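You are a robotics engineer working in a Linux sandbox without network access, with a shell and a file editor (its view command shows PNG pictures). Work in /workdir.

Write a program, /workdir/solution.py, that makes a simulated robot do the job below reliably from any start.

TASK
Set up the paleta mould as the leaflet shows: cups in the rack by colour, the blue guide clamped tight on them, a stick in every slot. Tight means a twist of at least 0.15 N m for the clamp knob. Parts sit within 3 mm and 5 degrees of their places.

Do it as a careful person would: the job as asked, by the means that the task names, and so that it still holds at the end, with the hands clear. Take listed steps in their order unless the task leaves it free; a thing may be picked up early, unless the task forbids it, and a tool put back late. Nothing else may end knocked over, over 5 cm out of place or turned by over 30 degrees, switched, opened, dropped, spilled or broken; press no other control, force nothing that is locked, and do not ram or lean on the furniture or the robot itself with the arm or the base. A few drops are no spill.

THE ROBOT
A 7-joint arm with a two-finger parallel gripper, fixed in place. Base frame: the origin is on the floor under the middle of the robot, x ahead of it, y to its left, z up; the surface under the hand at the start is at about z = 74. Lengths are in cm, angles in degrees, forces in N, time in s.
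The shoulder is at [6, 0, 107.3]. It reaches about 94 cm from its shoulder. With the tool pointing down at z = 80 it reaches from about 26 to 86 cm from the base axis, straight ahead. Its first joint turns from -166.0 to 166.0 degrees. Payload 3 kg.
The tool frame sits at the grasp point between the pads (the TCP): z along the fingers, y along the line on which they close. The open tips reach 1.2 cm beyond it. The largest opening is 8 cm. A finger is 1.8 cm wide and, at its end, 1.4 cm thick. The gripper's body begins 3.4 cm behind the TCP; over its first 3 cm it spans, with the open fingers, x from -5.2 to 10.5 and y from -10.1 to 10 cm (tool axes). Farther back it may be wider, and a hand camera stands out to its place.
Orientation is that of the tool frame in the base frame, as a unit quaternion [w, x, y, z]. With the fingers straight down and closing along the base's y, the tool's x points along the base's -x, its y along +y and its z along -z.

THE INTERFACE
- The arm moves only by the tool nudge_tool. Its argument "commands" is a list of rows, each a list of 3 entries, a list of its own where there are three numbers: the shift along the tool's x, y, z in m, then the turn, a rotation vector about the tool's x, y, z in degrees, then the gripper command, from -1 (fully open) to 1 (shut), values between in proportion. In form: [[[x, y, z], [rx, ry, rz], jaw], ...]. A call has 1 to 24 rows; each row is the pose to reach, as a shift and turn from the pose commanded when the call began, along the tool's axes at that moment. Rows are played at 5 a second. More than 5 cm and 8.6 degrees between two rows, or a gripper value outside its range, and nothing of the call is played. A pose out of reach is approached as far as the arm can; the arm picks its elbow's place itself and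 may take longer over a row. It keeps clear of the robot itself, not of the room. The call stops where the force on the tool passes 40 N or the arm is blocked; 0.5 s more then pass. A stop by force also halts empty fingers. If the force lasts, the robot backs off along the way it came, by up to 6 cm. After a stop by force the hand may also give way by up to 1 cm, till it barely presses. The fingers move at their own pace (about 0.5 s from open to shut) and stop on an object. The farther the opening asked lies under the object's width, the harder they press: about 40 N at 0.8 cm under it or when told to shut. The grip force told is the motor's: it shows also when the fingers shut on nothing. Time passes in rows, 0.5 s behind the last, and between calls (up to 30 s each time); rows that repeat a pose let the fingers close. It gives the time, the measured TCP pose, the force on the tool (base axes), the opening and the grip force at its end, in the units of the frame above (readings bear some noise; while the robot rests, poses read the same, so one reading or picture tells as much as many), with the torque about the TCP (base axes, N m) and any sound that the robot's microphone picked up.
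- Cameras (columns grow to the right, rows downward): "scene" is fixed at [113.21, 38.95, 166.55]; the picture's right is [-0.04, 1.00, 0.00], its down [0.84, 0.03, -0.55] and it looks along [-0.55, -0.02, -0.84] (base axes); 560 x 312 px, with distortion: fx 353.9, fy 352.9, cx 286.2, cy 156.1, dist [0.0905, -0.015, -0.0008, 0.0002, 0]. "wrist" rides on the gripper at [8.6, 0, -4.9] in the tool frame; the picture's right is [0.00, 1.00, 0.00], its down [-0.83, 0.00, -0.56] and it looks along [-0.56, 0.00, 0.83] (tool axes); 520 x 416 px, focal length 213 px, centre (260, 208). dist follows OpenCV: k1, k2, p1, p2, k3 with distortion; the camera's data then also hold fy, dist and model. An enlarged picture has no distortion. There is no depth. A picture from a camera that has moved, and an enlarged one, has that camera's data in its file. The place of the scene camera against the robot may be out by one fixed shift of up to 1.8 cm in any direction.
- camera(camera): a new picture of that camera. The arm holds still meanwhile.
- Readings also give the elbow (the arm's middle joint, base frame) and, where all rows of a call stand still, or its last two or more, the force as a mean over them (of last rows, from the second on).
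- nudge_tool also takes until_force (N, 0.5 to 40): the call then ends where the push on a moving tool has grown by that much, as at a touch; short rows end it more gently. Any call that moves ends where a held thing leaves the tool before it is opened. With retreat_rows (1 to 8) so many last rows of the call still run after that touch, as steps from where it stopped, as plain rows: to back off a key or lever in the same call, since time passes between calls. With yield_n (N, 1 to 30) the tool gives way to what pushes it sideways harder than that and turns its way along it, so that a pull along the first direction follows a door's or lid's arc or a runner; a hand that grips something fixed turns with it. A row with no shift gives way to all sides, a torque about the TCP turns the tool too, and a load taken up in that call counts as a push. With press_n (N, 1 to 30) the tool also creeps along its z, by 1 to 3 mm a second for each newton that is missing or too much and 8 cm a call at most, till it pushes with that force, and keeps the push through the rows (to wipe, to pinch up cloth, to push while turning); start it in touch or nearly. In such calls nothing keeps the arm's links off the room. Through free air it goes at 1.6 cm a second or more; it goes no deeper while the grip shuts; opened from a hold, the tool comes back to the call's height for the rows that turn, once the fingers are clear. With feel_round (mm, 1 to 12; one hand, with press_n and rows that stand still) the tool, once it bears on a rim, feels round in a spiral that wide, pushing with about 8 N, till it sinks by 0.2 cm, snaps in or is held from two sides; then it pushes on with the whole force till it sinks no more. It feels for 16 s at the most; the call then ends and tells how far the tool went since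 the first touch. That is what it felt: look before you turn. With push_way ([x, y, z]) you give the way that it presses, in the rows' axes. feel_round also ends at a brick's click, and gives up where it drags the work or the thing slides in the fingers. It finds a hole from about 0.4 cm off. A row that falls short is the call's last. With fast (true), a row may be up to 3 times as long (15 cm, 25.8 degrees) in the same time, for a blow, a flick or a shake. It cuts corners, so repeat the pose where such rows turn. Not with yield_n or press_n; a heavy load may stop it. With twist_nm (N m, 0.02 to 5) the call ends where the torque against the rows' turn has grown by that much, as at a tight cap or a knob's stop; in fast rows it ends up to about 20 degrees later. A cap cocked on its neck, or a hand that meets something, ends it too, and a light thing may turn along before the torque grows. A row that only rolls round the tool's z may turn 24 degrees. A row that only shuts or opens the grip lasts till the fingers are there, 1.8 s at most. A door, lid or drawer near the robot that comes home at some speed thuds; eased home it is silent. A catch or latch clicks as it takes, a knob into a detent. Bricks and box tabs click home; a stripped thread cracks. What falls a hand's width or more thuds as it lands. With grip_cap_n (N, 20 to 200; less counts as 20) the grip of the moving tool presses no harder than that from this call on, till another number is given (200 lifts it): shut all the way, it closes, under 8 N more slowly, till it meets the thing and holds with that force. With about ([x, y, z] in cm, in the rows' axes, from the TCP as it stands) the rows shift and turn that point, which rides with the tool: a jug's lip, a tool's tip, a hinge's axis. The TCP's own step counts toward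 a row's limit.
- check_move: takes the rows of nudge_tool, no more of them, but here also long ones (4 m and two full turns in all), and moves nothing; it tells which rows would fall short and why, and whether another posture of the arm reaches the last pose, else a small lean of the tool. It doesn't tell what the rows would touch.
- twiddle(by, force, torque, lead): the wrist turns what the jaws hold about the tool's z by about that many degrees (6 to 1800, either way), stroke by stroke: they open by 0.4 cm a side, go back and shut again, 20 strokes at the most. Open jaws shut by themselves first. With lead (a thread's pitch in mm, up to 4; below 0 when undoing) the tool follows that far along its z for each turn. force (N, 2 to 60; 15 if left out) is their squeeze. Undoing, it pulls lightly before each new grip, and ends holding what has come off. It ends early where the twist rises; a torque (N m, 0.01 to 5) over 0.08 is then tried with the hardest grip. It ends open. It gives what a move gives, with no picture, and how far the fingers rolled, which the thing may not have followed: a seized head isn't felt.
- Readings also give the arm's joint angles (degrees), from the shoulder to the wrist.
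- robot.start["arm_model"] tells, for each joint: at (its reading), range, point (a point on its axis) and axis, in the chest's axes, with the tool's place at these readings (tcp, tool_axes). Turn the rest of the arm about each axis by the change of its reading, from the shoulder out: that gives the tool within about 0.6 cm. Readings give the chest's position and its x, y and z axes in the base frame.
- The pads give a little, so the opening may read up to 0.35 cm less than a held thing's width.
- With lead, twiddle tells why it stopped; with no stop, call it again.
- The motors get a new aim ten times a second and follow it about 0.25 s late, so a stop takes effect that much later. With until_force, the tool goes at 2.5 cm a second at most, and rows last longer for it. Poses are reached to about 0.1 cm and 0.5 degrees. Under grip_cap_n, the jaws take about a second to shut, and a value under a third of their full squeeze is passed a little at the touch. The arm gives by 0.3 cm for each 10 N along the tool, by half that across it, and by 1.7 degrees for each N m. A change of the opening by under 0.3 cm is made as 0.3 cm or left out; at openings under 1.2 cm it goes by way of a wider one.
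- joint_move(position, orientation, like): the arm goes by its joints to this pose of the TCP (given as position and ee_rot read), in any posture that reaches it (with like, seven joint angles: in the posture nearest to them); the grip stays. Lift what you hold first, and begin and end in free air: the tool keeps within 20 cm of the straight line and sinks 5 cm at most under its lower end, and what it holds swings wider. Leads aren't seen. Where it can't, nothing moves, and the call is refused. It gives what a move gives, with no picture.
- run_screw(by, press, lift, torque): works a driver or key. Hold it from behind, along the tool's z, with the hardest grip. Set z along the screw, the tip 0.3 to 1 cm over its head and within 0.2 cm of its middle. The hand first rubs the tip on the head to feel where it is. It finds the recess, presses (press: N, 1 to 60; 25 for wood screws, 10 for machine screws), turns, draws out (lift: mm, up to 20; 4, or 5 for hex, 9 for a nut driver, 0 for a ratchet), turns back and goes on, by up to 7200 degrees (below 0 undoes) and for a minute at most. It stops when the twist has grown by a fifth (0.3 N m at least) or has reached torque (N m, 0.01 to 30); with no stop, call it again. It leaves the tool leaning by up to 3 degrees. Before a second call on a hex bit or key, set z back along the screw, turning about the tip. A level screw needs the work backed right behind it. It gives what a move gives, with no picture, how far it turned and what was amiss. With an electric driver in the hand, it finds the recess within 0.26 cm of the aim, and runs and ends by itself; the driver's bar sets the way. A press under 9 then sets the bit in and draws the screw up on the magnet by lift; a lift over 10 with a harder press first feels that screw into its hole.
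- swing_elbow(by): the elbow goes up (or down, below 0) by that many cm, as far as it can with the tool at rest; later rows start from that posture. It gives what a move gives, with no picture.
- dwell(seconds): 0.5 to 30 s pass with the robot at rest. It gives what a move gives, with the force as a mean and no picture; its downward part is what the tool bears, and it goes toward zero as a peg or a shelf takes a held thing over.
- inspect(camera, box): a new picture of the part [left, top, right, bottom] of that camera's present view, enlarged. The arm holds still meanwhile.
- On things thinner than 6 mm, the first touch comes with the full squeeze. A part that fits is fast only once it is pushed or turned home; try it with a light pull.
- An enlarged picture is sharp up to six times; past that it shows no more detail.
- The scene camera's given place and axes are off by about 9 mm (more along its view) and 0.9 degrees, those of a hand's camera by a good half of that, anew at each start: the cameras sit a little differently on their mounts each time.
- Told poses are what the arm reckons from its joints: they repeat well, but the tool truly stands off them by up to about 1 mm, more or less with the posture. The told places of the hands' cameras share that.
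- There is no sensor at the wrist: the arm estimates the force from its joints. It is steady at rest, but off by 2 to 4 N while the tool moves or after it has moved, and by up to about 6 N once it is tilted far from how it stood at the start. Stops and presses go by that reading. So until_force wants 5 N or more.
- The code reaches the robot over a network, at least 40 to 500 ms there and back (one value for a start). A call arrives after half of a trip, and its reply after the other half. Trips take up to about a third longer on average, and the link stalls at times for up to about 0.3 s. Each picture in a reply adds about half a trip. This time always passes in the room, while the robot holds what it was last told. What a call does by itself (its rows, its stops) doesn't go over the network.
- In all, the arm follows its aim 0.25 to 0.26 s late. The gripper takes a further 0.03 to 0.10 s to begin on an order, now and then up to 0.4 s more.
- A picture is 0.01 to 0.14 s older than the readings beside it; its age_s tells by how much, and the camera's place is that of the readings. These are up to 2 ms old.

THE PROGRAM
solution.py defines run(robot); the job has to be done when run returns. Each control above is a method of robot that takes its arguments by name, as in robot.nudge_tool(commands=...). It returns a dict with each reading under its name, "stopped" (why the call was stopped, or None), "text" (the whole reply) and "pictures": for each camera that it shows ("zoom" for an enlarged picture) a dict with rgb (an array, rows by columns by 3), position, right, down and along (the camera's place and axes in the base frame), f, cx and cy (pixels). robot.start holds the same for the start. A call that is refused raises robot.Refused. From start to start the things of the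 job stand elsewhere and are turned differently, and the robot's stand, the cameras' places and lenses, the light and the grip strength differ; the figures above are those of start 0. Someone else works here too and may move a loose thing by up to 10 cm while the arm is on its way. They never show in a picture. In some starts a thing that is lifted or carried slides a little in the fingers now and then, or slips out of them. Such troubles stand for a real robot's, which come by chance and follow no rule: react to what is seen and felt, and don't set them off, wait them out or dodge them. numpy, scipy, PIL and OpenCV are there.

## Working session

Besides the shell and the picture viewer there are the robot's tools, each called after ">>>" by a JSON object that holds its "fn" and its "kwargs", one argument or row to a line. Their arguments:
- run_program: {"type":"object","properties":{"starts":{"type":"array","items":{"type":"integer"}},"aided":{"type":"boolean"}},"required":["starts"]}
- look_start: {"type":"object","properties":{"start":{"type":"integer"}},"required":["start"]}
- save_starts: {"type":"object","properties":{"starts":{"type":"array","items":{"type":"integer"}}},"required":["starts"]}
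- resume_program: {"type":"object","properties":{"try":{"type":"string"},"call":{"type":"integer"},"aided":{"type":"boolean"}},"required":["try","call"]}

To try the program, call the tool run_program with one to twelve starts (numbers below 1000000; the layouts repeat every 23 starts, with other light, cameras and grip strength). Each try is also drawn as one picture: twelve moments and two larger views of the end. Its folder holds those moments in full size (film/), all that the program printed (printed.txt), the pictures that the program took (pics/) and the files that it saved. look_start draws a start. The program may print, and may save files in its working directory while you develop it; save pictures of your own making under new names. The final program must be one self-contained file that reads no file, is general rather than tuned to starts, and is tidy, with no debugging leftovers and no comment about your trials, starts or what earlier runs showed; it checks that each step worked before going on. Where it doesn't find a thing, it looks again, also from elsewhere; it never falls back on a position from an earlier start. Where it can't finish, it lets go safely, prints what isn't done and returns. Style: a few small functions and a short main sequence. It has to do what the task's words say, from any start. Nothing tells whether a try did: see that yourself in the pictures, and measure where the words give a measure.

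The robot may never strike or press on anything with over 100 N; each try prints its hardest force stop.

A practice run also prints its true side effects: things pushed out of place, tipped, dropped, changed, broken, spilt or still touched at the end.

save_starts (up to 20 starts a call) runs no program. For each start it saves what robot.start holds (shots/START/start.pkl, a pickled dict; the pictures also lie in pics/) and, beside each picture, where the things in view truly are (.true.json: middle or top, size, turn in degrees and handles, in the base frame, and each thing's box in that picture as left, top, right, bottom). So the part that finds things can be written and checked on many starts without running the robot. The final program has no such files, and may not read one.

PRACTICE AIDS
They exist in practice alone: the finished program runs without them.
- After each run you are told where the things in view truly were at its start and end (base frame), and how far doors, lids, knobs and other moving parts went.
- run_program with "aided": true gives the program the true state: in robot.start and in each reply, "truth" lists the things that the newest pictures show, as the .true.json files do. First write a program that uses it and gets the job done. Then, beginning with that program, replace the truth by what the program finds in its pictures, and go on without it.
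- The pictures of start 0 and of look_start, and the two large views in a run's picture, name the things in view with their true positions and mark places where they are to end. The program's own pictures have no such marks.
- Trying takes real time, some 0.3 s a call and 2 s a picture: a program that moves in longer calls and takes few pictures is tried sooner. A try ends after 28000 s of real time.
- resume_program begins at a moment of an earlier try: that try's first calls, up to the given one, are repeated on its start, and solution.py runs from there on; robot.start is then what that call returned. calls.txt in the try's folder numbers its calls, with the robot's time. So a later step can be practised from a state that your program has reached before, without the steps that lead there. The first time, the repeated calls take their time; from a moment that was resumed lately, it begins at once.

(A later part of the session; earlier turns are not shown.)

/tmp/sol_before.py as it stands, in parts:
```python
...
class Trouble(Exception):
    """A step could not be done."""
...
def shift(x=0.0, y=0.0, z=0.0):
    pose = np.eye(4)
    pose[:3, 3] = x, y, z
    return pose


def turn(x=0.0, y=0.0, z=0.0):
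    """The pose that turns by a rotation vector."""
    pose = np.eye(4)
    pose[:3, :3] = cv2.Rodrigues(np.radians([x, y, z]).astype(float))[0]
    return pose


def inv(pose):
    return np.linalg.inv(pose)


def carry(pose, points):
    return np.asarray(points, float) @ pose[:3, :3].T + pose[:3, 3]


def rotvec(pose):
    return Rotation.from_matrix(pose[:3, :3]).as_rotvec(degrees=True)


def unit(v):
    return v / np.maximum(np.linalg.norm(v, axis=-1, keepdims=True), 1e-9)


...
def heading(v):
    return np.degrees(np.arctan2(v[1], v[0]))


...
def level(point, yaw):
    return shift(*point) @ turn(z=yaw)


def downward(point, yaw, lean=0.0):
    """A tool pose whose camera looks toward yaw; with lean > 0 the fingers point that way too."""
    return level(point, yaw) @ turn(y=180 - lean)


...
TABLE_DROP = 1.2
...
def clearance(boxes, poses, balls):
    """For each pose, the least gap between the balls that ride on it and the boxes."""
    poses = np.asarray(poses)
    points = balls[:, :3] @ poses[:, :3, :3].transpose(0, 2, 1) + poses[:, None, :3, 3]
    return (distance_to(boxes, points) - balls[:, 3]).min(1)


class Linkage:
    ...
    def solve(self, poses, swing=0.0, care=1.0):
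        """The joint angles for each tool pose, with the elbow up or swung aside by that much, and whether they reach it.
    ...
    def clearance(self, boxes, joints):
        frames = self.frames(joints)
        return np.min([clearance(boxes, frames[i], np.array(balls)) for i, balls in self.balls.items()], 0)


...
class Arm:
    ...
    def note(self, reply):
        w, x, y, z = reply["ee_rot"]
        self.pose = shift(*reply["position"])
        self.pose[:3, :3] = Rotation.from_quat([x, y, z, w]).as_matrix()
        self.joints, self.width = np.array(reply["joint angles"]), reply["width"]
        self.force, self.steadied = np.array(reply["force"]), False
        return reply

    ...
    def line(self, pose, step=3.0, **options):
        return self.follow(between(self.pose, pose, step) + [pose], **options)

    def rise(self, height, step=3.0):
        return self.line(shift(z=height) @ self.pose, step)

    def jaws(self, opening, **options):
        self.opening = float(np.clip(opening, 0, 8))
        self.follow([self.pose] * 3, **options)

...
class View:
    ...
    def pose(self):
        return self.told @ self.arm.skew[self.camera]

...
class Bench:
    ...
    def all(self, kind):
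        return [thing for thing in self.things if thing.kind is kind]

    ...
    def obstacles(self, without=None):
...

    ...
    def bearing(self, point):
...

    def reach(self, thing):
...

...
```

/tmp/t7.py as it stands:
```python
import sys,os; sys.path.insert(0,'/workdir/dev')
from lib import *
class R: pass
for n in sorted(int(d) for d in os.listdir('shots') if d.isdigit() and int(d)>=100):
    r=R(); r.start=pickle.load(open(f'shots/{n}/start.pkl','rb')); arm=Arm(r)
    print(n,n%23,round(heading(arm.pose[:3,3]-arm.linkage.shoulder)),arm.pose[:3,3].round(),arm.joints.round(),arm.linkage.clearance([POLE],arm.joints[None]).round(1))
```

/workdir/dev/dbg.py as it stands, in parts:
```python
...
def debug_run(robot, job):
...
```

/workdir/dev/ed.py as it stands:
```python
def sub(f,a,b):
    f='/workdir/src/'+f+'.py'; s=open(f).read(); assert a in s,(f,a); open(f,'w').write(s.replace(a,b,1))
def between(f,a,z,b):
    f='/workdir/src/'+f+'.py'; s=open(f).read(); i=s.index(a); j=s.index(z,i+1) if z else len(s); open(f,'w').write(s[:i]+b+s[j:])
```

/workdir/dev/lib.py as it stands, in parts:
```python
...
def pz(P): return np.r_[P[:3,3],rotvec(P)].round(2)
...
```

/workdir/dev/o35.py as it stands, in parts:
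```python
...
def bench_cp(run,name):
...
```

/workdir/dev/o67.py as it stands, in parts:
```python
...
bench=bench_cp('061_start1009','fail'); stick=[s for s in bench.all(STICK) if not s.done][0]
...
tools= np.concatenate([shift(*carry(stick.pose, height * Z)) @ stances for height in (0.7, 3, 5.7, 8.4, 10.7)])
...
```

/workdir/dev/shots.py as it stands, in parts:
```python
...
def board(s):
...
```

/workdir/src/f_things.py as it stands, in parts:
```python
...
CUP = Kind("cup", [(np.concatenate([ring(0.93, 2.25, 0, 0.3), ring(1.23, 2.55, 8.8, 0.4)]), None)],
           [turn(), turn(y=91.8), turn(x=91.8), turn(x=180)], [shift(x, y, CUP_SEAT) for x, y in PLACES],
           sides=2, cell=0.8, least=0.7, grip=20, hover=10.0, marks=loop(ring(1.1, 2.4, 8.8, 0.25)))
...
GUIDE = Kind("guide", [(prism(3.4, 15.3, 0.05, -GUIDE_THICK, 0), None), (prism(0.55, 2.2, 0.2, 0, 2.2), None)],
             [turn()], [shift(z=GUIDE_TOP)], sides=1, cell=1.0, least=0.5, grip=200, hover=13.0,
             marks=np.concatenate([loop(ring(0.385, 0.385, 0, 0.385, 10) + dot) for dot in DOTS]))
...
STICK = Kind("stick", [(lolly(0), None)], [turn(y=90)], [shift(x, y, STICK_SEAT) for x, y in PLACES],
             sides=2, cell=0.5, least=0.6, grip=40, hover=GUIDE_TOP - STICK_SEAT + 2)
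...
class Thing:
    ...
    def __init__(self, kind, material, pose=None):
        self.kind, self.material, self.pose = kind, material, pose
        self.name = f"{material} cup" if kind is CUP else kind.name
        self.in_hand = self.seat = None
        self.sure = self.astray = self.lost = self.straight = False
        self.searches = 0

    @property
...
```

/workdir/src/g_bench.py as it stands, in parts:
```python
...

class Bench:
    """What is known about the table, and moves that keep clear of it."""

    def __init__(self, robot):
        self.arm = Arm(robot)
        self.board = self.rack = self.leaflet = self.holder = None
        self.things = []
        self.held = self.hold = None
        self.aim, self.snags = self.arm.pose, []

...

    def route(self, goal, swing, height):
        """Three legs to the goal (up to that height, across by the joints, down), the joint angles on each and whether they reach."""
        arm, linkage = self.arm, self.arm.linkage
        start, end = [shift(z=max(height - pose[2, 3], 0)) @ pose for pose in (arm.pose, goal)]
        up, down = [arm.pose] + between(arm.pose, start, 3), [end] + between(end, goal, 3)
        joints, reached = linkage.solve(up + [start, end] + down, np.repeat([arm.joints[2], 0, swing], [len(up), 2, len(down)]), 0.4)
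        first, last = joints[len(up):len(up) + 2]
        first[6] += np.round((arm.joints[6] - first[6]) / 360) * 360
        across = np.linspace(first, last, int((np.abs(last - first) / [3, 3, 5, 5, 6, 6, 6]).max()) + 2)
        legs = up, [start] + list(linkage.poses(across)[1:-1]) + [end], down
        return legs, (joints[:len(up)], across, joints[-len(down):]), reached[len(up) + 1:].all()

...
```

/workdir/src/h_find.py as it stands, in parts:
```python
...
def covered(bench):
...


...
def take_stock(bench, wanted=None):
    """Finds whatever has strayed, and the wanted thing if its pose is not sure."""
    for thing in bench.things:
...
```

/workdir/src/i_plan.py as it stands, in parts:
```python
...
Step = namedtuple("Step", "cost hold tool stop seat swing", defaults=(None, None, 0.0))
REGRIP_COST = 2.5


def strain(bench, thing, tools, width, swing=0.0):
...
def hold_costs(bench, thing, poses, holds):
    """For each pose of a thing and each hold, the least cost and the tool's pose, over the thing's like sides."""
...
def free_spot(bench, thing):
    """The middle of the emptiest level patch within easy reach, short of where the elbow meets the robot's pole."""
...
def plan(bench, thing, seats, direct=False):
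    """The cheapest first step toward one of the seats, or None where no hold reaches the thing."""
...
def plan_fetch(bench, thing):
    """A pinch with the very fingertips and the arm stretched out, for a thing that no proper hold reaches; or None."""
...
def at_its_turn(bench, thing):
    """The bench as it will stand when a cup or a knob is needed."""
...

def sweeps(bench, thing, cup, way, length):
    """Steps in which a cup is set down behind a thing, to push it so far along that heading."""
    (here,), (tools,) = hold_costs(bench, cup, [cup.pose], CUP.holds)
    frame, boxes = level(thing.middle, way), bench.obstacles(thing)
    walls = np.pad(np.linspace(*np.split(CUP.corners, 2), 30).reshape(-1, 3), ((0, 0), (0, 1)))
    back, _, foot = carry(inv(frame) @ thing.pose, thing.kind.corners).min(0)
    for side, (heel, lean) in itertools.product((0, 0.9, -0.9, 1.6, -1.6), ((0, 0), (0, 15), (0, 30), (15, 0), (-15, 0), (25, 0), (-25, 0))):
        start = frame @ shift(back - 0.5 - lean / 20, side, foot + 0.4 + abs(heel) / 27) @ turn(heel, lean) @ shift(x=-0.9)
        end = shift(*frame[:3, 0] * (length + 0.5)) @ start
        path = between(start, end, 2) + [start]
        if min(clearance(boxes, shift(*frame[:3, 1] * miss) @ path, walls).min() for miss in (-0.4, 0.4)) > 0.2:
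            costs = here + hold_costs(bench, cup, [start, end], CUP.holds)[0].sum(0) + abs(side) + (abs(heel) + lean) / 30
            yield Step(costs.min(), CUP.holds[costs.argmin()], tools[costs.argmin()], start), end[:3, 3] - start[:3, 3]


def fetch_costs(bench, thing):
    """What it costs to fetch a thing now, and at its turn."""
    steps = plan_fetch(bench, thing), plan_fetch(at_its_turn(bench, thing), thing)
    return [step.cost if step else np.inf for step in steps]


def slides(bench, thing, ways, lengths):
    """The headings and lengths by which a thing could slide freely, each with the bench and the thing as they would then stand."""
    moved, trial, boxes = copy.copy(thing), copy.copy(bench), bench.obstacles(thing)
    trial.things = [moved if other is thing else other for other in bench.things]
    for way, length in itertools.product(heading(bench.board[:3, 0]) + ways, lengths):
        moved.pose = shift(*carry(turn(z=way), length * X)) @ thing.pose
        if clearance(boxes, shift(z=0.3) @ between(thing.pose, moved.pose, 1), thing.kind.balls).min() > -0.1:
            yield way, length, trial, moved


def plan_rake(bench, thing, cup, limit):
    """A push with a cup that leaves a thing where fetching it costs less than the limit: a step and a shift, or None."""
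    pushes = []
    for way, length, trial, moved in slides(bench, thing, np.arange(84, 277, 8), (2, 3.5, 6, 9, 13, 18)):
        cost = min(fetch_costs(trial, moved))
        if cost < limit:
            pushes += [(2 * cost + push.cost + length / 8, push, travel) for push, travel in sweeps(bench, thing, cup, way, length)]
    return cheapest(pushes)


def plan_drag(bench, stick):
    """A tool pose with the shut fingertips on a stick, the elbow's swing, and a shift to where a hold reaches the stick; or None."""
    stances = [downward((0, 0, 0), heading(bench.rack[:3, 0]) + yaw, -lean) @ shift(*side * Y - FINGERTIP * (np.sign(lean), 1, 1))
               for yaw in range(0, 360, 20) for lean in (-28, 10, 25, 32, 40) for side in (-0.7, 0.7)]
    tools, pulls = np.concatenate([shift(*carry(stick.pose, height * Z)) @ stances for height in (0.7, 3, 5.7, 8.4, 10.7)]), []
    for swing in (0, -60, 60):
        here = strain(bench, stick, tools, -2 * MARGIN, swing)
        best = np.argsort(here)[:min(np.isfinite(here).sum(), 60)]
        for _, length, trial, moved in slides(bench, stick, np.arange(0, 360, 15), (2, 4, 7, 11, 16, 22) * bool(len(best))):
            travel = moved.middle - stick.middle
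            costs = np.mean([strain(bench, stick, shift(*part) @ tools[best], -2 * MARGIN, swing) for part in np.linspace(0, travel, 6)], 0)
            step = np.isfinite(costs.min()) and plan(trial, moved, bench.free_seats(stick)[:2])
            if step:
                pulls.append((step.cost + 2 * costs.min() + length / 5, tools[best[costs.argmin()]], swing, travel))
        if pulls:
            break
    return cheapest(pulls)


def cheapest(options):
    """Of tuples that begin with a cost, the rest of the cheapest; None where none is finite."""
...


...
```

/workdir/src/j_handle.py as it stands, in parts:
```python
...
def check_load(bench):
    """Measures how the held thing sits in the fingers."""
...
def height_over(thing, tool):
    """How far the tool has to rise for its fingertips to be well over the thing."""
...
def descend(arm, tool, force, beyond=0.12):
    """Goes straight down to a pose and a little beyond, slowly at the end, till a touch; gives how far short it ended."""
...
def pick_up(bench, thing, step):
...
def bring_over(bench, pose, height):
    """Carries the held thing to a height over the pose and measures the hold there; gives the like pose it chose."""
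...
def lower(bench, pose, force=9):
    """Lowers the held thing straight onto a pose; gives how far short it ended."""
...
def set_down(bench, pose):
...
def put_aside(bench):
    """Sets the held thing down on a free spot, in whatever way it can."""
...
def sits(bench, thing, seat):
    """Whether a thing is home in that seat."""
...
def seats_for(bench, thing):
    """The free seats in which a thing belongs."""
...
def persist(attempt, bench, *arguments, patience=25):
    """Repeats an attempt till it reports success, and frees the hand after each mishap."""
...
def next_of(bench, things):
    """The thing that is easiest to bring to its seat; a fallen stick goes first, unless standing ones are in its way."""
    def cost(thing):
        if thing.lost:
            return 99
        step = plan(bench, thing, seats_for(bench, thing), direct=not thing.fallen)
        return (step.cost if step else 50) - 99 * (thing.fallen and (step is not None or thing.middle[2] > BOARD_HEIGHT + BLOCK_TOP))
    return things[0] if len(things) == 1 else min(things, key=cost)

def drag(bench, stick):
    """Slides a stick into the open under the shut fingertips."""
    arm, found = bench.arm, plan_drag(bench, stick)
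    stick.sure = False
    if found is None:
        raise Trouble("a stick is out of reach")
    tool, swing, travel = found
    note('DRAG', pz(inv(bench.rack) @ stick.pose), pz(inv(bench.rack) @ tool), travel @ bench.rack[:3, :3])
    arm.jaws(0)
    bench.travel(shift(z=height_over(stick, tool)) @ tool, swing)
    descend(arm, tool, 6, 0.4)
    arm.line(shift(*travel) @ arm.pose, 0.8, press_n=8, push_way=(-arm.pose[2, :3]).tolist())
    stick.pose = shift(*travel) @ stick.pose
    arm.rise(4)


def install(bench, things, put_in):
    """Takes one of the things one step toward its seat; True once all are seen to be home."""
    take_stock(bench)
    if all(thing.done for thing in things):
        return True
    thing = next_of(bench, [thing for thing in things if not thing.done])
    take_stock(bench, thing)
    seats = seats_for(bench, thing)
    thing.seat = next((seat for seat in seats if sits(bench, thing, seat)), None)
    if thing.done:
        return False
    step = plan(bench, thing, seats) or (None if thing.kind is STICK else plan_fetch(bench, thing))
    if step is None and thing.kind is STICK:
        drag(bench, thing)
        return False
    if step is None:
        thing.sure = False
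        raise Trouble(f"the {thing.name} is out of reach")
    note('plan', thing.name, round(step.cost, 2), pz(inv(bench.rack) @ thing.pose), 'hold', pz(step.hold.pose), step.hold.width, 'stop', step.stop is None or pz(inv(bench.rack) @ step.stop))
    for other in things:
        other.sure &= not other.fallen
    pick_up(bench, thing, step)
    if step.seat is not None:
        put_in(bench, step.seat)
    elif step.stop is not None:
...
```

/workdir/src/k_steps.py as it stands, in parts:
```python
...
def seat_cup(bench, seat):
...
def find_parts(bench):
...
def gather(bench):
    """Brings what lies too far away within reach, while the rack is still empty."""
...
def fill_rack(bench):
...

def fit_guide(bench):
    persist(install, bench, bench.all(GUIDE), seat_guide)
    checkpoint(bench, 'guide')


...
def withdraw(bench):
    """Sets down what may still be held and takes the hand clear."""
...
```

```bash
cd /workdir; cat dev/o35.py; echo ------; cat dev/o49.py; echo ------; cat dev/dbg.py; echo -----; cat dev/t7.py; echo ----; cat dev/t11.py; echo ----; cat dev/t17.py; nproc; sed -n 1,89p src/a_geom.py
```

```text
import sys,re; sys.path.insert(0,'/workdir/dev')
from lib import *
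import lib
K={k.name:k for k in (CUP,KNOB,GUIDE,STICK)}
def bench_cp(run,name):
    D=pickle.load(open(f'runs/{run}/{name}.cp','rb'))
    arm=Arm.__new__(Arm); arm.__dict__.update(D['arm']); arm.linkage=Linkage(D['start'])
    b=Bench.__new__(Bench); b.aim,b.snags=arm.pose,[]; b.__dict__.update(D['bench']); b.arm,b.held,b.hold,b.things=arm,None,None,[]
    b.board=D['bench'].get('board',b.rack)
    for d in D['things']:
        t=Thing(K[d['kind']],d['material']); old=d.pop('done',None); t.__dict__.update(d,kind=K[d['kind']]); b.things.append(t)
        if old: t.seat=min(t.kind.seats,key=lambda s:apart(b.rack@s,t.pose))
    return b
if __name__=='__main__':
  lib.note=lambda *a:print('   ',*[round(x,2) if isinstance(x,float) else x for x in a])
  for run in sys.argv[1:]:
    b=bench_cp(run,'survey'); L=load(f'runs/{run}/log.pkl'); print(run)
    knobs=b.all(KNOB)
    for k in knobs: k.pose=None
    for k in knobs+[Thing(KNOB,'knob')]: seek(b,k,L['wide'][-9:-3],carry(b.board,(15,18,0)),32)
------
from o42 import *
from o39 import show
b=bench_cp('033_start8','survey'); t=b.all(KNOB)[1]; cup=easiest_cup(b,b.all(CUP))
for nm,v in (('side',(24.24,8.35,0.1,-4.48,89.92,4.48)),('tilt',(22.97,7.71,-0.49,-9.45,57.97,16.87))):
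  t.pose=b.board@P6(v); P=t.pose
  for dx in (0,-1,-2) if nm=='side' else (0,-0.6):
    s=''
    for dy in (3,0,-3,-6,-9,-13):
      t.pose=b.board@shift(dx,dy)@inv(b.board)@P; s+=' | %d: %.1f %.1f'%(dy,*fetch_costs(b,t))
    print(nm,dx,s)
  t.pose=P; t0=time.time(); r=plan_rake(b,t,cup,np.inf); print(r and (r[0].cost,pz(inv(b.board)@r[0].stop),r[1]@b.board[:3,:3]),time.time()-t0)
------


def pz(P): return np.r_[P[:3,3],rotvec(P)].round(2)
OUT, START, LOG, BLOB = [], [], {}, None
def note(*a):
    if OUT:
        print('[%d]' % OUT[1].n, *[round(float(x), 2) if isinstance(x, (float, np.floating)) else x for x in a], file=OUT[0], flush=True)
def keep(name, *views):
    LOG.setdefault(name, []).extend(dict({k: x for k, x in v.__dict__.items() if k not in ('arm', 'tints')}, n=OUT[1].n, held=(B[0].held.kind.name, B[0].held.material, B[0].held.in_hand) if B[0].held else None) for v in views)

ROUTINE = ('stopped', 't', 'position', 'force', 'mean force', 'wrist_torque', 'width', 'grip_force', 'fingers rolled', 'strokes', 'pictures', 'text', 'truth', 'chest', 'elbow', 'joint', 'ee_rot', 'taken', 'stops so far', 'hardest press')
class Counted:
    def __init__(self, robot): self.r, self.n, self.truth, self.truths, self.joints = robot, 0, None, [(0, robot.start.get('truth') or [])], []
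    def __getattr__(self, k):
        f = getattr(self.r, k)
        if not callable(f) or k == 'Refused': return f
        def g(**kw):
            self.n += 1
            r = f(**kw)
            if r.get('truth') and k in ('inspect', 'camera'): self.truth = r['truth']; self.truths.append((self.n, r['truth']))
            if 'joint angles' in r: self.joints.append((self.n, k, r['t'], r['position'], r['joint angles'], r['elbow'], r['width']))
            extra = {x: r[x] for x in r if not x.startswith(ROUTINE) and 'times; it has' not in x and not (k == 'swing_elbow' and 'out of reach' in x)}
            stop = r.get('stopped')
            if extra or (stop and 'as was asked' not in stop and 'twist at' not in stop): note('  !', k, 't=%.1f' % r.get('t', 0), stop and stop[:90], str(extra)[:200], r.get('position'), r.get('joint angles'), r.get('width'))
            return r
        return g

def dump(bench):
    import pickle
    arm = bench.arm
    pickle.dump(dict(LOG, truths=OUT[1].truths, joints=OUT[1].joints, skew=arm.skew, gain=arm.gain, mounts=arm.mounts, rack=bench.rack, board=getattr(bench, 'board', None), leaflet=bench.leaflet, holder=bench.holder,
                     things=[(t.kind.name, t.material, t.pose, t.done) for t in bench.things]), open('log.pkl', 'wb'))

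B = []
def debug_run(robot, job):
    import traceback, time, resource
    np.set_printoptions(suppress=True, linewidth=200, precision=2)
    robot = Counted(robot)
    OUT[:] = [open('out.txt', 'w'), robot]
    START[:] = [robot.start]
    LOG.clear()
    bench = restore(robot, BLOB) if BLOB and robot.start.get('t', 1) > 0 else Bench(robot)
    B[:] = [bench]
    try:
        job(bench)
        note('END cpu', time.process_time(), 'MB', resource.getrusage(resource.RUSAGE_SELF).ru_maxrss // 1024)
    except Exception as e:
        note(traceback.format_exc()[-900:]); checkpoint(bench, 'fail')
        print('EXC', repr(e)[:150])
    finally:
        dump(bench)

def checkpoint(bench, name):
    import pickle
    arm = bench.arm
    pickle.dump(dict(n=OUT[1].n, held=bench.things.index(bench.held) if bench.held else None, start={k: v for k, v in START[0].items() if k != 'pictures'},
                     arm={k: v for k, v in arm.__dict__.items() if k not in ('robot', 'linkage')},
                     bench={k: v for k, v in bench.__dict__.items() if k not in ('arm', 'things', 'views', 'log', 'held', 'hold')},
                     things=[dict(t.__dict__, kind=t.kind.name) for t in bench.things]), open(name + '.cp', 'wb'))
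    note('CHECKPOINT', name)

def restore(robot, blob):
    import pickle, base64
    D = pickle.loads(base64.b64decode(blob))
    START[:] = [D['start']]
    kinds = {k.name: k for k in (CUP, KNOB, GUIDE, STICK)}
    arm = Arm.__new__(Arm); arm.__dict__.update(D['arm']); arm.robot = robot; arm.linkage = Linkage(D['start'])
    bench = Bench.__new__(Bench); bench.aim, bench.snags = arm.pose, []; bench.board = D['bench']['rack']; bench.__dict__.update(D['bench']); bench.arm, bench.held, bench.hold, bench.views = arm, None, None, []
    bench.things = []
    for d in D['things']:
        t = Thing(kinds[d['kind']], d['material']); old = d.pop('done', None); t.__dict__.update(d, kind=kinds[d['kind']]); bench.things.append(t)
        if t.kind is STICK: t.material = 'stick'
        if old: t.seat = min(t.kind.seats, key=lambda s: apart(bench.rack @ s, t.pose))
    robot.n = D['n']
    return bench
-----

def job(bench):
    if not bench.things:
        find_parts(bench)
    if not any(t.done for t in bench.things): gather(bench)
    fill_rack(bench)
    if not bench.things[0].done: fit_guide(bench)
    if not all(t.done for t in bench.all(KNOB)): clamp_guide(bench)
    set_sticks(bench)
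    withdraw(bench)

def run(robot):
    debug_run(robot, job)
----

_approach = approach
DROPS = {}
def approach(bench, seat, spots=()):
    stick, arm = bench.held, bench.arm
    if stick.kind is STICK and id(stick) not in DROPS:
        DROPS[id(stick)] = 1
        rng = np.random.default_rng(SEED + len(DROPS))
        goal = shift(z=GUIDE_TOP - STICK_SEAT + 4) @ easiest(bench, [bench.rack @ seat]) @ inv(stick.in_hand)
        start = shift(z=goal[2, 3] - arm.pose[2, 3]) @ arm.pose
        way = between(start, goal, 4.0)
        n = int(round(max(rng.uniform(-0.2, 1), 0) * len(way)))
        if n == 0:
            arm.line(shift(*rng.uniform(-1, 1, 2), rng.uniform(1, 8)) @ arm.pose)
            arm.jaws(1.5)
        else:
            arm.line(start)
            steps = [inv(arm.pose) @ p for p in way[:n + 1]]
            rows = [[(s[:3, 3] / 100).tolist(), rotvec(s).tolist(), 1 if i < n - 1 else 0.6] for i, s in enumerate(steps)]
            arm.note(arm.robot.nudge_tool(commands=rows)); arm.opening = 1.6
        arm.width = 0
        raise Trouble('TEST DROP %d/%d' % (n, len(way)))
    return _approach(bench, seat, spots)

def job(bench):
    set_sticks(bench)
    withdraw(bench)

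def run(robot):
    debug_run(robot, job)
SEED = 10
----

def job(bench):
    bench.snags = []
    set_sticks(bench)
    withdraw(bench)

def run(robot):
    debug_run(robot, job)
2
"""Sets up the paleta mould: cups by colour, guide, two clamp knobs, eight sticks.

Lengths are in cm and angles in degrees; poses are 4x4 matrices in the base frame.
"""
import contextlib
import copy
import itertools
from collections import namedtuple

import cv2
import numpy as np
from scipy.ndimage import binary_fill_holes
from scipy.optimize import least_squares
from scipy.spatial import ConvexHull
from scipy.spatial.transform import Rotation

X, Y, Z = np.eye(3)


class Trouble(Exception):
    """A step could not be done."""


class Lost(Trouble):
    """A thing was not found."""


# ---------------------------------------------------------------- poses

def shift(x=0.0, y=0.0, z=0.0):
    pose = np.eye(4)
    pose[:3, 3] = x, y, z
    return pose


def turn(x=0.0, y=0.0, z=0.0):
    """The pose that turns by a rotation vector."""
    pose = np.eye(4)
    pose[:3, :3] = cv2.Rodrigues(np.radians([x, y, z]).astype(float))[0]
    return pose


def inv(pose):
    return np.linalg.inv(pose)


def carry(pose, points):
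    return np.asarray(points, float) @ pose[:3, :3].T + pose[:3, 3]


def rotvec(pose):
    return Rotation.from_matrix(pose[:3, :3]).as_rotvec(degrees=True)


def unit(v):
    return v / np.maximum(np.linalg.norm(v, axis=-1, keepdims=True), 1e-9)


def angle(a, b):
    return np.degrees(np.arccos(np.clip(unit(a) @ unit(b), -1, 1)))


def heading(v):
    return np.degrees(np.arctan2(v[1], v[0]))


def apart(a, b):
    return np.linalg.norm(a[:3, 3] - b[:3, 3])


def level(point, yaw):
    return shift(*point) @ turn(z=yaw)


def downward(point, yaw, lean=0.0):
    """A tool pose whose camera looks toward yaw; with lean > 0 the fingers point that way too."""
    return level(point, yaw) @ turn(y=180 - lean)


def between(a, b, step=4.0, turn_step=7.0):
    """Poses on the straight way from a to b, without a."""
    spin = rotvec(inv(a) @ b)
    count = int(max(apart(a, b) / step, np.linalg.norm(spin) / turn_step)) + 1
    return [shift(*(b[:3, 3] - a[:3, 3]) * k) @ a @ turn(*spin * k)
            for k in np.arange(1, count + 1) / count]


def grid(*axes):
    return np.stack(np.meshgrid(*axes, indexing="ij"), -1)
```

```bash
cd /workdir; cat dev/lib.py; cat > dev/o68.py <<'E'
import sys,time; sys.path.insert(0,'dev')
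from o35 import *
np.set_printoptions(suppress=True,precision=1)
b=bench_cp('040_start2','gather'); cups=b.all(CUP); t=cups[4]
print(pz(b.board),[ (c.material,c.middle,round(b.reach(c))) for c in cups])
for nm,P in (('1014 wide',level((77.8,50.9,74),-154)@CUP.rests[1]),('1014 wide+90',level((77.8,50.9,74),-64)@CUP.rests[1]),('1014 wide-90',level((77.8,50.9,74),116)@CUP.rests[1]),
             ('1015',level((80.1,40.2,74.9),43)@CUP.rests[1]),('1015+90',level((80.1,40.2,74.9),133)@CUP.rests[1])):
    t.pose=P; t0=time.time(); f=fetch_costs(b,t); t1=time.time()
    cup=next_of(b,[c for c in cups if c is not t]); r=plan_rake(b,t,cup,np.inf)
    print(nm,t.middle,round(b.reach(t),1),f,round(t1-t0),r and (round(r[0].cost,1),pz(inv(b.board)@r[0].stop),r[1]@b.board[:3,:3]),round(time.time()-t1),flush=True)
E
timeout 560 python3 dev/o68.py
```

```text
import glob, pickle, json, sys, numpy as np, cv2
np.set_printoptions(suppress=True,linewidth=170,precision=2)
for f in sorted(glob.glob('/workdir/src/[a-y]_*.py')): exec(compile(open(f).read(),f,'exec'))
sys.path.insert(0,'/workdir/dev')
import shots
class Still:
    def __init__(s,n): s.start=shots.start(n)
def true_rack(n):
    o,U,V=shots.board(n); return level(o+[0,0,75.2],heading(V))
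def draw(im,view,pose,edges,c=(255,0,255),k=1):
    for e in (view.project(carry(pose,edges))+.5)*k-.5:
        if np.abs(e).max()<5000: cv2.line(im,tuple((e[0]*16).astype(int)),tuple((e[1]*16).astype(int)),c,1,cv2.LINE_AA,4)
def big(view,k=1): return cv2.resize(view.rgb,None,fx=k,fy=k,interpolation=cv2.INTER_CUBIC if k>=1 else cv2.INTER_AREA)
def save(ims,cols,name='a'):
    h=max(i.shape[0] for i in ims); w=max(i.shape[1] for i in ims)
    ims=[np.pad(i,((0,h-i.shape[0]),(0,w-i.shape[1]),(0,0))) for i in ims]
    while len(ims)%cols: ims.append(np.zeros_like(ims[0]))
    cv2.imwrite(f'/workdir/v/{name}.png',np.vstack([np.hstack(ims[i:i+cols]) for i in range(0,len(ims),cols)])[...,::-1])
def pz(P): return np.r_[P[:3,3],rotvec(P)].round(2)
def note(*a): print(*a)
def load(path):
    L=pickle.load(open(path,'rb'))
    class A: pass
    arm=A(); arm.skew=L['skew']; arm.gain=L['gain']; arm.mounts=L['mounts']
    def mk(d):
        v=View.__new__(View); v.__dict__.update(d); v.arm=arm; v.tints={}; return v
    for k,x in list(L.items()):
        if isinstance(x,list) and x and isinstance(x[0],dict) and 'rgb' in x[0]: L[k]=[mk(d) for d in x]
    L['arm']=arm
    return L
def pics(run,arm,pat='*_wrist'):
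    """Views from a try's pics folder (tool pose from the mount)."""
    out=[]
    mount=np.mean(arm.mounts,0); mount[:3,:3]=Rotation.from_matrix(mount[:3,:3]).as_matrix()
    for f in sorted(glob.glob(f'/workdir/runs/{run}/pics/{pat}.json')):
        p=json.load(open(f)); p=p.get('camera',p) if isinstance(p.get('camera'),dict) else p
        p['rgb']=cv2.imread(f[:-4]+'png')[...,::-1].copy()
        arm.pose=camera_pose(p)@inv(mount); arm.width=getattr(arm,'width',2.5)
        v=View(arm,'scene' if 'scene' in f else 'wrist',p); v.name=f.split('/')[-1][:-5]; out.append(v)
    return out
def keep(*a): pass
[48.3 39.4 75.2  0.   0.  44.9] [('red', array([66.7, 19.2, 79.6]), 64), ('yellow', array([79.2, 34.8, 79.5]), 81), ('green', array([81.7, 23.6, 79.5]), 79), ('purple', array([68.6, 29.7, 79.6]), 69), ('red', array([89.9, 13.4, 76.5]), 85), ('yellow', array([59.2, 20.5, 79.6]), 57), ('green', array([73.7, 10.2, 79.6]), 68), ('purple', array([78.8, 16.4, 79.5]), 75)]
1014 wide [77.8 50.9 75.4] 88.0 [np.float64(2.262457738670687), np.float64(2.262457738670687)] 1 (np.float64(1.1), array([ 28.5, -17.2,  -0.2, -12.2, -11. ,  83.5]), array([0.4, 4. , 0. ])) 127
1014 wide+90 [77.8 50.9 75.4] 88.0 [inf, inf] 0 (np.float64(1.5), array([ 29.2, -19.1,   0.1, -19.4, -20. ,  90.4]), array([-0.6, 18.5,  0. ])) 19
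1014 wide-90 [77.8 50.9 75.4] 88.0 [inf, inf] 0 (np.float64(2.4), array([ 30.1, -18.9,   0.1, -18.3, -21.8,  98.2]), array([-2.3, 13.3,  0. ])) 20
1015 [80.1 40.2 76.3] 84.3 [inf, np.float64(2.9395398653138693)] 2 None 1
1015+90 [80.1 40.2 76.3] 84.3 [inf, inf] 0 (np.float64(1.4), array([ 23.2, -16. ,   0.7, -11.6,  12. , -91.4]), array([-0.1, -2.5,  0. ])) 15
```

```bash
cd /workdir; cat > /tmp/e1.py <<'E'
import sys; sys.path.insert(0,'/workdir/dev')
from ed import sub
sub('f_things',"        self.searches = 0\n","        self.searches = self.setbacks = 0\n")
sub('j_handle',"return (step.cost if step else 50) - 99 *","return (step.cost if step else 50 + thing.setbacks) - 99 *")
s=open('/workdir/src/j_handle.py').read()
i=s.index('def drag(bench, stick):')
s=s[:i]+'''def drag(bench, stick):
    """Slides a stick into the open under the shut fingertips; False where there is no way to."""
    arm, found = bench.arm, plan_drag(bench, stick)
    if found is None:
        return False
    tool, swing, travel = found
    note('DRAG', pz(inv(bench.rack) @ stick.pose), pz(inv(bench.rack) @ tool), travel @ bench.rack[:3, :3])
    stick.sure = False
    arm.jaws(0)
    bench.travel(shift(z=height_over(stick, tool)) @ tool, swing)
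    descend(arm, tool, 6, 0.4)
    arm.line(shift(*travel) @ arm.pose, 0.8, press_n=8, push_way=(-arm.pose[2, :3]).tolist())
    stick.pose = shift(*travel) @ stick.pose
    arm.rise(4)
    return True


def rake(bench, thing):
    """Pushes a thing that is hard to fetch to a better place with a cup, and puts the cup back; False where no push would help."""
    arm, cost = bench.arm, min(fetch_costs(bench, thing))
    if cost < 3.3 or covered(bench):
        return False
    cup = handiest(bench, [cup for cup in bench.all(CUP) if cup is not thing])
    take_stock(bench, None if cup.done else cup)
    home, seat, found = cup.pose, cup.seat, plan_rake(bench, thing, cup, cost - 0.6)
    if found is None:
        return False
    step, travel = found
    note('RAKE', thing.name, cost, cup.name, cup.done, step.cost, pz(inv(bench.board) @ thing.pose), pz(inv(bench.board) @ step.stop), travel @ bench.board[:3, :3])
    cup.seat, thing.sure = None, False
    pick_up(bench, cup, step)
    if lower(bench, bring_over(bench, step.stop, 4)) > 0.5:
        raise Trouble(f"the cup met something at the {thing.name}")
    arm.line(shift(*travel) @ arm.pose, 0.4, until_force=7)
    thing.pose = shift(*travel) @ thing.pose
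    arm.rise(4)
    check_load(bench)
    if seat is None:
        set_down(bench, home)
    else:
        seat_cup(bench, seat)
    return True


def fetch(bench, thing, limit=np.inf):
    """Takes a thing to a free spot with the very fingertips; False where that would cost more than the limit."""
    step = plan_fetch(bench, thing)
    if step is None or step.cost >= limit:
        return False
    note('FETCH', thing.name, step.cost, pz(inv(bench.board) @ thing.pose), bench.reach(thing), pz(step.hold.pose), step.hold.width)
    pick_up(bench, thing, step)
    put_aside(bench)
    return True


def bring_near(bench, thing):
    """Takes a far thing one step nearer; True once it can be got at when its turn comes, or nothing more helps."""
    take_stock(bench, thing)
    proper = plan(at_its_turn(bench, thing), thing, seats_for(bench, thing))
    if bench.reach(thing) < 70 or proper and (thing.kind is CUP or bench.reach(thing) < 82):
        return True
    note('FAR', thing.name, pz(inv(bench.board) @ thing.pose), proper and proper.cost)
    if proper:
        return not fetch(bench, thing, 2)
    return not (rake(bench, thing) or fetch(bench, thing, fetch_costs(bench, thing)[1] + 1))


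def work_free(bench, thing):
    """Takes a thing that no proper hold reaches one step into the open."""
    if not (drag(bench, thing) if thing.kind is STICK else rake(bench, thing) or fetch(bench, thing)):
        thing.sure, thing.setbacks = False, thing.setbacks + 1
        raise Trouble(f"the {thing.name} is out of reach")


def install(bench, things, put_in):
    """Takes one of the things one step toward its seat; True once all are seen to be home."""
    take_stock(bench)
    if all(thing.done for thing in things):
        return True
    thing = next_of(bench, [thing for thing in things if not thing.done])
    take_stock(bench, thing)
    seats = seats_for(bench, thing)
    thing.seat = next((seat for seat in seats if sits(bench, thing, seat)), None)
    if thing.done:
        return False
    step = plan(bench, thing, seats)
    if step is None:
        work_free(bench, thing)
        return False
    note('plan', thing.name, round(step.cost, 2), pz(inv(bench.rack) @ thing.pose), 'hold', pz(step.hold.pose), step.hold.width, 'stop', step.stop is None or pz(inv(bench.rack) @ step.stop))
    for other in things:
        other.sure &= not other.fallen
    pick_up(bench, thing, step)
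    if step.seat is None:
        set_down(bench, step.stop)
    else:
        put_in(bench, step.seat)
    return False
'''
open('/workdir/src/j_handle.py','w').write(s)
sub('i_plan','''def sweeps(bench,''','''def handiest(bench, cups):
    """The cup that is easy to grip in the most ways."""
    return max(cups, key=lambda cup: -1 if cup.lost else np.exp(-hold_costs(bench, cup, [cup.pose], CUP.holds)[0]).sum())


def sweeps(bench,''')
sub('k_steps','''def fit_guide(bench):
    persist(install, bench, bench.all(GUIDE), seat_guide)
''','''def place_guide(bench):
    """Takes the guide a step toward its seat, once every cup is in the rack; True when it is home."""
    return install(bench, bench.all(CUP), seat_cup) and install(bench, bench.all(GUIDE), seat_guide)


def fit_guide(bench):
    persist(place_guide, bench)
''')
sub('g_bench','''    def route(self, goal, swing, height):''','''    def drawn_in(self, postures):
        """The tool's poses and joint angles along a way, bent toward the robot where a load that fell would land out of reach."""
        linkage = self.arm.linkage
        poses = linkage.poses(postures)
        if self.held:
            loads = ((poses @ self.held.in_hand)[:, :3, 3] - linkage.shoulder) * (1, 1, 0)
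            to_an_end = np.linalg.norm(loads[:, None] - loads[[0, -1]], axis=2).min(1)
            pulls = np.clip(np.linalg.norm(loads, axis=1) - CARRY_REACH, 0, 2 * to_an_end)
            pulled = np.array([shift(*-pull * unit(load)) for pull, load in zip(pulls, loads)]) @ poses
            joints, reached = linkage.solve(pulled, care=0.4)
            if pulls.any() and reached.all():
                return pulled, joints
        return poses, postures

    def route(self, goal, swing, height):''')
sub('g_bench','''        across = np.linspace(first, last, int((np.abs(last - first) / [3, 3, 5, 5, 6, 6, 6]).max()) + 2)
        legs = up, [start] + list(linkage.poses(across)[1:-1]) + [end], down
''','''        poses, across = self.drawn_in(np.linspace(first, last, int((np.abs(last - first) / [3, 3, 5, 5, 6, 6, 6]).max()) + 2))
        legs = up, [start] + list(poses[1:-1]) + [end], down
''')
sub('g_bench','''class Bench:
''','''CARRY_REACH = 70.0


class Bench:
''')
E
python3 /tmp/e1.py; cat > dev/o69.py <<'E'
import sys,time; sys.path.insert(0,'dev')
from o35 import *
np.set_printoptions(suppress=True,precision=1)
def seated_bench(run='040_start2'):
    b=bench_cp(run,'gather'); cups=b.all(CUP); t=cups[4]
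    for c in cups:
        if c is not t:
            c.pose=shift(z=500)
    t.pose=shift(z=300)
    for c in cups:
        if c is not t:
            c.seat=seats_for(b,c)[0]; c.pose=b.rack@c.seat
    return b,t
if __name__=='__main__':
  b,t=seated_bench(); t.pose=level((89.4,27.1,75.2),106)
  print('free',free_spot(b,t),b.bearing(free_spot(b,t)))
  cup=handiest(b,[c for c in b.all(CUP) if c is not t]); print(cup.name,cup.seat[:2,3])
  for r in (86,89,91,93):
    for yaw in (0,45,90,135):
        p=b.arm.linkage.shoulder*(1,1,0)+carry(turn(z=32),r*X)+74*Z
        t.pose=level(p,32+yaw)@CUP.rests[1]; t0=time.time(); f=min(fetch_costs(b,t))
        q=f>3.3 and plan_rake(b,t,cup,f-0.6)
        print(r,yaw,round(f,1),q and (round(q[0].cost,1),pz(inv(b.board)@q[0].stop),q[1]@b.board[:3,:3]),round(time.time()-t0),flush=True)
E
timeout 570 python3 dev/o69.py
```

```text
free [73.7 16.8 75.2] 13.90430736926612
red cup [-2.6 -9.3]
86 0 3.6 None 1
86 45 4.6 None 1
86 90 inf None 5
86 135 3.6 None 1
89 0 2.8 False 1
89 45 5.9 (np.float64(2.2), array([ 29.1, -23.5,   0.1, -19.4, -20. ,  90.4]), array([-0.3,  9.5,  0. ])) 59
89 90 inf None 12
89 135 3.2 False 1
91 0 4.7 (np.float64(2.4), array([ 30.4, -22.8,   0.1, -20.3, -18.3,  82.6]), array([1. , 9.4, 0. ])) 136
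91 45 inf (np.float64(4.8), array([ 30.2, -23.7,   0.1, -18.3, -21.8,  98.2]), array([-2.3, 13.3,  0. ])) 79
91 90 inf None 15
91 135 inf (np.float64(3.7), array([ 30.2, -24.8,   0.1, -19.4, -20. ,  90.4]), array([-0.3,  9.5,  0. ])) 90
```

```bash
cd /workdir; cat > /tmp/e2.py <<'E'
s=open('/workdir/src/i_plan.py').read()
i=s.index('def sweeps(bench'); j=s.index('def plan_drag(')
s=s[:i]+'''def fetch_costs(bench, thing):
    """What it costs to fetch a thing now, and at its turn."""
    steps = plan_fetch(bench, thing), plan_fetch(at_its_turn(bench, thing), thing)
    return [step.cost if step else np.inf for step in steps]


def pushed(thing, way, length, lever=0.0):
    """Where a thing ends when pushed so far along a heading; pushed to the left of its middle, it swings round like a trailer."""
    frame = level(thing.middle, way)
    back = carry(inv(frame) @ thing.pose, thing.kind.corners)[:, 0].min()
    slant, arm = np.arctan2(lever, -back), np.hypot(lever, back)
    swing = 2 * np.arctan(np.tan(slant / 2) * np.exp(length * arm / (arm ** 2 + GYRATION ** 2))) - slant
    return frame @ shift(back + length, lever) @ turn(z=-np.degrees(swing)) @ shift(-back, -lever) @ inv(frame) @ thing.pose


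def slides(bench, thing, pushes):
    """The pushes by which a thing could slide freely, each with the bench and the thing as they would then stand."""
    moved, trial, boxes = copy.copy(thing), copy.copy(bench), bench.obstacles(thing)
    trial.things = [moved if other is thing else other for other in bench.things]
    for way, length, lever in pushes:
        path = [pushed(thing, way, part, lever) for part in np.linspace(0, length, int(length) + 2)[1:]]
        moved.pose = path[-1]
        if clearance(boxes, shift(z=0.3) @ path, thing.kind.balls).min() > -0.1:
            yield (way, length, lever), trial, moved


def sweeps(bench, thing, cup, way, length, lever):
    """Steps in which a cup is set down behind a thing for a push: with its broad side, or with its narrow one to turn it."""
    (here,), (tools,) = hold_costs(bench, cup, [cup.pose], CUP.holds)
    frame, boxes = level(thing.middle, way), bench.obstacles(thing)
    walls = np.pad(np.linspace(*np.split(CUP.corners, 2), 30).reshape(-1, 3), ((0, 0), (0, 1)))
    back, _, foot = carry(inv(frame) @ thing.pose, thing.kind.corners).min(0)
    face = shift(-2.25, 0.9 * np.sign(lever)) @ turn(z=90) if lever else shift(x=-0.9)
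    places = [(lever, 0.4), (lever, TABLE_DROP + 0.3)] if lever else [(side, 0.4) for side in (0, 0.9, -0.9, 1.6, -1.6)]
    for (side, height), (heel, lean) in itertools.product(places, ((0, 0), (0, 15), (0, 30), (15, 0), (-15, 0), (25, 0), (-25, 0))):
        start = frame @ shift(back - 0.5 - lean / 20, side, foot + height + abs(heel) / 27) @ turn(heel, lean) @ face
        end = shift(*frame[:3, 0] * (length + 0.5)) @ start
        path = between(start, end, 2) + [start]
        if min(clearance(boxes, shift(*frame[:3, 1] * miss) @ path, walls).min() for miss in (-0.4, 0.4)) > 0.2:
            costs = here + hold_costs(bench, cup, [start, end], CUP.holds)[0].sum(0)
            doubt = abs(side - lever) + height + (abs(heel) + lean) / 30
            yield Step(costs.min() + doubt, CUP.holds[costs.argmin()], tools[costs.argmin()], start), end[:3, 3] - start[:3, 3]


def plan_rake(bench, thing, cup, limit):
    """A push with a cup after which fetching a thing costs less than the limit: a step, a shift and the thing's pose; or None.

    With no limit, any push that brings the thing nearer will do for a start.
    """
    pushes, options = list(itertools.product(heading(bench.board[:3, 0]) + np.arange(84, 277, 8), (2, 3.5, 6, 9, 13, 18), [0])), []
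    if thing.kind is CUP and abs(thing.pose[2, 2]) < 0.7:
        pushes += itertools.product(heading(thing.pose[:3, 2]) + np.array([90, -90]), (3, 4.5, 6, 8), (3.1, -3.1))
    for push, trial, moved in slides(bench, thing, pushes):
        gain = bench.reach(thing) - bench.reach(moved)
        cost = min(*fetch_costs(trial, moved), 14 - gain / 2 if gain > 1.5 else np.inf)
        if cost < limit:
            options += [(2 * cost + step.cost + push[1] / 8, step, travel, moved.pose) for step, travel in sweeps(bench, thing, cup, *push)]
    return cheapest(options)


'''+s[j:]
open('/workdir/src/i_plan.py','w').write(s)
import sys; sys.path.insert(0,'/workdir/dev')
from ed import sub
sub('i_plan','''        for _, length, trial, moved in slides(bench, stick, np.arange(0, 360, 15), (2, 4, 7, 11, 16, 22) * bool(len(best))):
''','''        pushes = itertools.product(heading(bench.board[:3, 0]) + np.arange(0, 360, 15), (2, 4, 7, 11, 16, 22), [0]) if len(best) else []
        for (_, length, _), trial, moved in slides(bench, stick, pushes):
''')
sub('i_plan','REGRIP_COST = 2.5\n','REGRIP_COST = 2.5\nGYRATION = 3.9\n')
sub('j_handle','    step, travel = found\n','    step, travel, goal = found\n')
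sub('j_handle','''    thing.pose = shift(*travel) @ thing.pose
    arm.rise(4)
    check_load''','''    thing.pose = goal
    note('RAKED', pz(inv(bench.board) @ goal), arm.force)
    arm.rise(4)
    check_load''')
E
python3 /tmp/e2.py; cat > dev/o70.py <<'E'
from o69 import *
b,t=seated_bench(); cup=handiest(b,[c for c in b.all(CUP) if c is not t])
def case(x,y,yaw,rest=1):
    t.pose=b.board@level((x,y,-1.2),yaw)@CUP.rests[rest]; s=f'{x} {y} {yaw} r={b.reach(t):.1f}'
    for k in range(3):
        t0=time.time(); f=min(fetch_costs(b,t)); s+=f' | fetch {f:.1f}'
        q=f>3.3 and plan_rake(b,t,cup,f-0.6)
        if not q: break
        t.pose=q[2]; s+=f' push {q[0].cost:.1f} {q[1]@b.board[:3,:3]} z{(q[0].stop[2,3]-74):.1f} -> {carry(inv(b.board),t.middle)[:2]} {heading((inv(b.board)@t.pose)[:3,2]):.0f} ({time.time()-t0:.0f}s)'
    print(s,flush=True)
C=[(24.5,-22,90),(24.5,-22,-90),(24.5,0,90),(26.5,-22,90),(26.5,0,-90),(29,-13,80),(29,-13,100),(31,0,90),(24.5,-32,70),(26,-12,90,2)]
for c in C[int(sys.argv[1])::2]: case(*c)
E
cd /workdir; (OMP_NUM_THREADS=1 PYTHONPATH=dev timeout 1500 python3 dev/o70.py 0 > /tmp/a0.txt 2>&1 &) ; OMP_NUM_THREADS=1 PYTHONPATH=dev timeout 560 python3 dev/o70.py 1; cat /tmp/a0.txt
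```

```text
Traceback (most recent call last):
  File "/workdir/dev/o70.py", line 1, in <module>
    from o69 import *
  File "/workdir/dev/o69.py", line 2, in <module>
    from o35 import *
  File "/workdir/dev/o35.py", line 2, in <module>
    from lib import *
  File "/workdir/dev/lib.py", line 1, in <module>
    import glob, pickle, json, sys, numpy as np, cv2
ModuleNotFoundError: No module named 'cv2'Traceback (most recent call last):
  File "/workdir/dev/o70.py", line 1, in <module>
    from o69 import *
  File "/workdir/dev/o69.py", line 2, in <module>
    from o35 import *
  File "/workdir/dev/o35.py", line 2, in <module>
    from lib import *
  File "/workdir/dev/lib.py", line 1, in <module>
    import glob, pickle, json, sys, numpy as np, cv2
ModuleNotFoundError: No module named 'cv2'
```

```bash
cd /workdir; (OMP_NUM_THREADS=1 timeout 1500 python3 dev/o70.py 0 > /tmp/a0.txt 2>&1 &) ; OMP_NUM_THREADS=1 timeout 560 python3 dev/o70.py 1; cat /tmp/a0.txt
```

```text
24.5 -22 -90 r=85.7 | fetch 5.2 push 2.3 [3.5 0.  0. ] z1.5 -> [ 26.4 -21.3] -71 (8s) | fetch 4.5 push 1.8 [1.  9.4 0. ] z1.3 -> [ 27.3 -12.4] -71 (20s) | fetch 3.8 push 3.6 [3.3 1.1 0. ] z1.5 -> [ 28.8 -11.2] -52 (24s)
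26.5 -22 90 r=87.7 | fetch inf push 4.5 [-1.9 -1.6  0. ] z1.3 -> [ 25.  -23.3] 90 (36s) | fetch 5.9 push 2.5 [3.5 0.  0. ] z1.5 -> [ 26.8 -22.6] 109 (11s) | fetch 4.8 push 2.0 [0.4 4.  0. ] z1.3 -> [ 27.2 -19.1] 109 (23s)
29 -13 80 r=88.1 | fetch inf push 3.8 [-4.2 12.8  0. ] z1.3 -> [25.  -0.6] 80 (58s) | fetch inf push 2.3 [ 6.4 -1.1  0. ] z1.5 -> [28.1 -2.1] 39 (17s) | fetch 3.2
31 0 90 r=88.9 | fetch inf push 2.7 [ -5.9 -12.1   0. ] z1.3 -> [ 25.3 -11.7] 90 (81s) | fetch inf push 2.4 [6.5 0.  0. ] z1.5 -> [ 28.7 -10.8] 131 (18s) | fetch 2.5
26 -12 90 r=85.0 | fetch 2.4
24.5 -22 90 r=85.7 | fetch 5.2 push 2.3 [3.5 0.  0. ] z1.5 -> [ 26.4 -21.3] 109 (9s) | fetch 4.5 push 1.8 [1.  9.4 0. ] z1.3 -> [ 27.3 -12.4] 109 (17s) | fetch 3.9 push 3.6 [3.3 1.1 0. ] z1.5 -> [ 28.8 -11.2] 128 (21s)
24.5 0 90 r=82.4 | fetch inf
26.5 0 -90 r=84.4 | fetch inf push 2.3 [6.5 0.  0. ] z1.5 -> [29.9  0.9] -49 (36s) | fetch 3.5 push 2.9 [-2.7 -2.3  0. ] z1.5 -> [28.9 -0.8] -31 (99s) | fetch 1.9
29 -13 100 r=88.1 | fetch inf push 3.6 [-4.9 -0.9  0. ] z1.5 -> [ 26.5 -14.3] 130 (76s) | fetch 3.2
24.5 -32 70 r=89.0 | fetch inf
```

```bash
cd /workdir; cat > /tmp/e3.py <<'E'
import sys; sys.path.insert(0,'/workdir/dev')
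from ed import sub
sub('i_plan','''    With no limit, any push that brings the thing nearer will do for a start.
''','''    With no limit, a push that brings the thing nearer, or to another place, will do for a start.
''')
sub('i_plan','''        gain = bench.reach(thing) - bench.reach(moved)
        cost = min(*fetch_costs(trial, moved), 14 - gain / 2 if gain > 1.5 else np.inf)
''','''        gain = bench.reach(thing) - bench.reach(moved) + push[1] / 4
        cost = min(*fetch_costs(trial, moved), 15 - gain / 2 if gain > 2 else np.inf)
''')
sub('j_handle','''    if cost < 3.3 or covered(bench):
''','''    if cost < 3.3 + thing.setbacks / 2 or thing.setbacks > 8 or covered(bench):
''')
sub('j_handle','''    cup.seat, thing.sure = None, False
''','''    cup.seat, thing.sure, thing.setbacks = None, False, thing.setbacks + 1
''')
E
python3 /tmp/e3.py; cat > dev/t18.py <<'E'

_approach = approach
SPOTS = [(25.5, -20, 1), (25.5, -4, -1), (27.5, -14, 1), (24.5, -26, -1)]
def approach(bench, seat, spots=()):
    cup, arm = bench.held, bench.arm
    if cup.kind is CUP and cup.material == 'red' and sum(c.done for c in bench.all(CUP)) == 7 and SPOTS and not getattr(cup, 'rake', 0) and cup is LAST(bench):
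        x, y, sense = SPOTS.pop(0)
        at = carry(bench.board, (x, y, 0))
        tool = downward(at + 10.5 * Z, bench.bearing(at), 27)
        along = sense * bench.board[:3, 1]
        tool = shift(*(at - carry(tool @ cup.in_hand, CUP.middle)) * (1, 1, 0)) @ tool
        bench.travel(shift(*-14 * along) @ tool)
        steps = [inv(arm.pose) @ shift(*k * 4.0 * along + (k > 3) * (k - 3) * 2 * Z) @ arm.pose for k in range(1, 5)]
        rows = [[(s[:3, 3] / 100).tolist(), rotvec(s).tolist(), 1 if i < 1 else -0.6] for i, s in enumerate(steps)]
        arm.note(arm.robot.nudge_tool(commands=rows)); arm.opening = 6.4
        arm.width, cup.setbacks = 0, 0
        raise Trouble('TEST DROP')
    return _approach(bench, seat, spots)

L = []
def LAST(bench):
    if not L: L.append(bench.held)
    return L[0]

_next_of = next_of
def next_of(bench, things):
    red = bench.all(CUP)[0]
    return _next_of(bench, [t for t in things if t is not red] or things)

def job(bench):
    if not bench.things:
        find_parts(bench); gather(bench)
    fill_rack(bench)
    withdraw(bench)

def run(robot):
    debug_run(robot, job)
E
dev/mk t18 runs/040_start2/gather.cp; cat dev/ev.sh
```

```text
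call 158
#!/bin/sh
# events of runs
for r in "$@"; do echo "== $r"; grep -E "TROUBLE|  !|BYST|ELBOW|CHECK|RACK|FAR|RAKE|END|Trouble:" runs/$r/out.txt | grep -vE "it sank and bears|None .'hardest press|as was asked|twist at" | sed 's/CHECKPOINT /@/; s/  */ /g; s/; the commanded pose.*{}//' | cut -c1-${W:-110} | awk '{k=$0; sub(/^\[[0-9]*\]/,"",k); k=substr(k,1,30); if(k==p){n++} else {if(n)printf "(x%d)",n+1; n=0; printf "%s%s", (index($0,"@")?" ":"\n"), $0}; p=k} END{print ""}'; done
```

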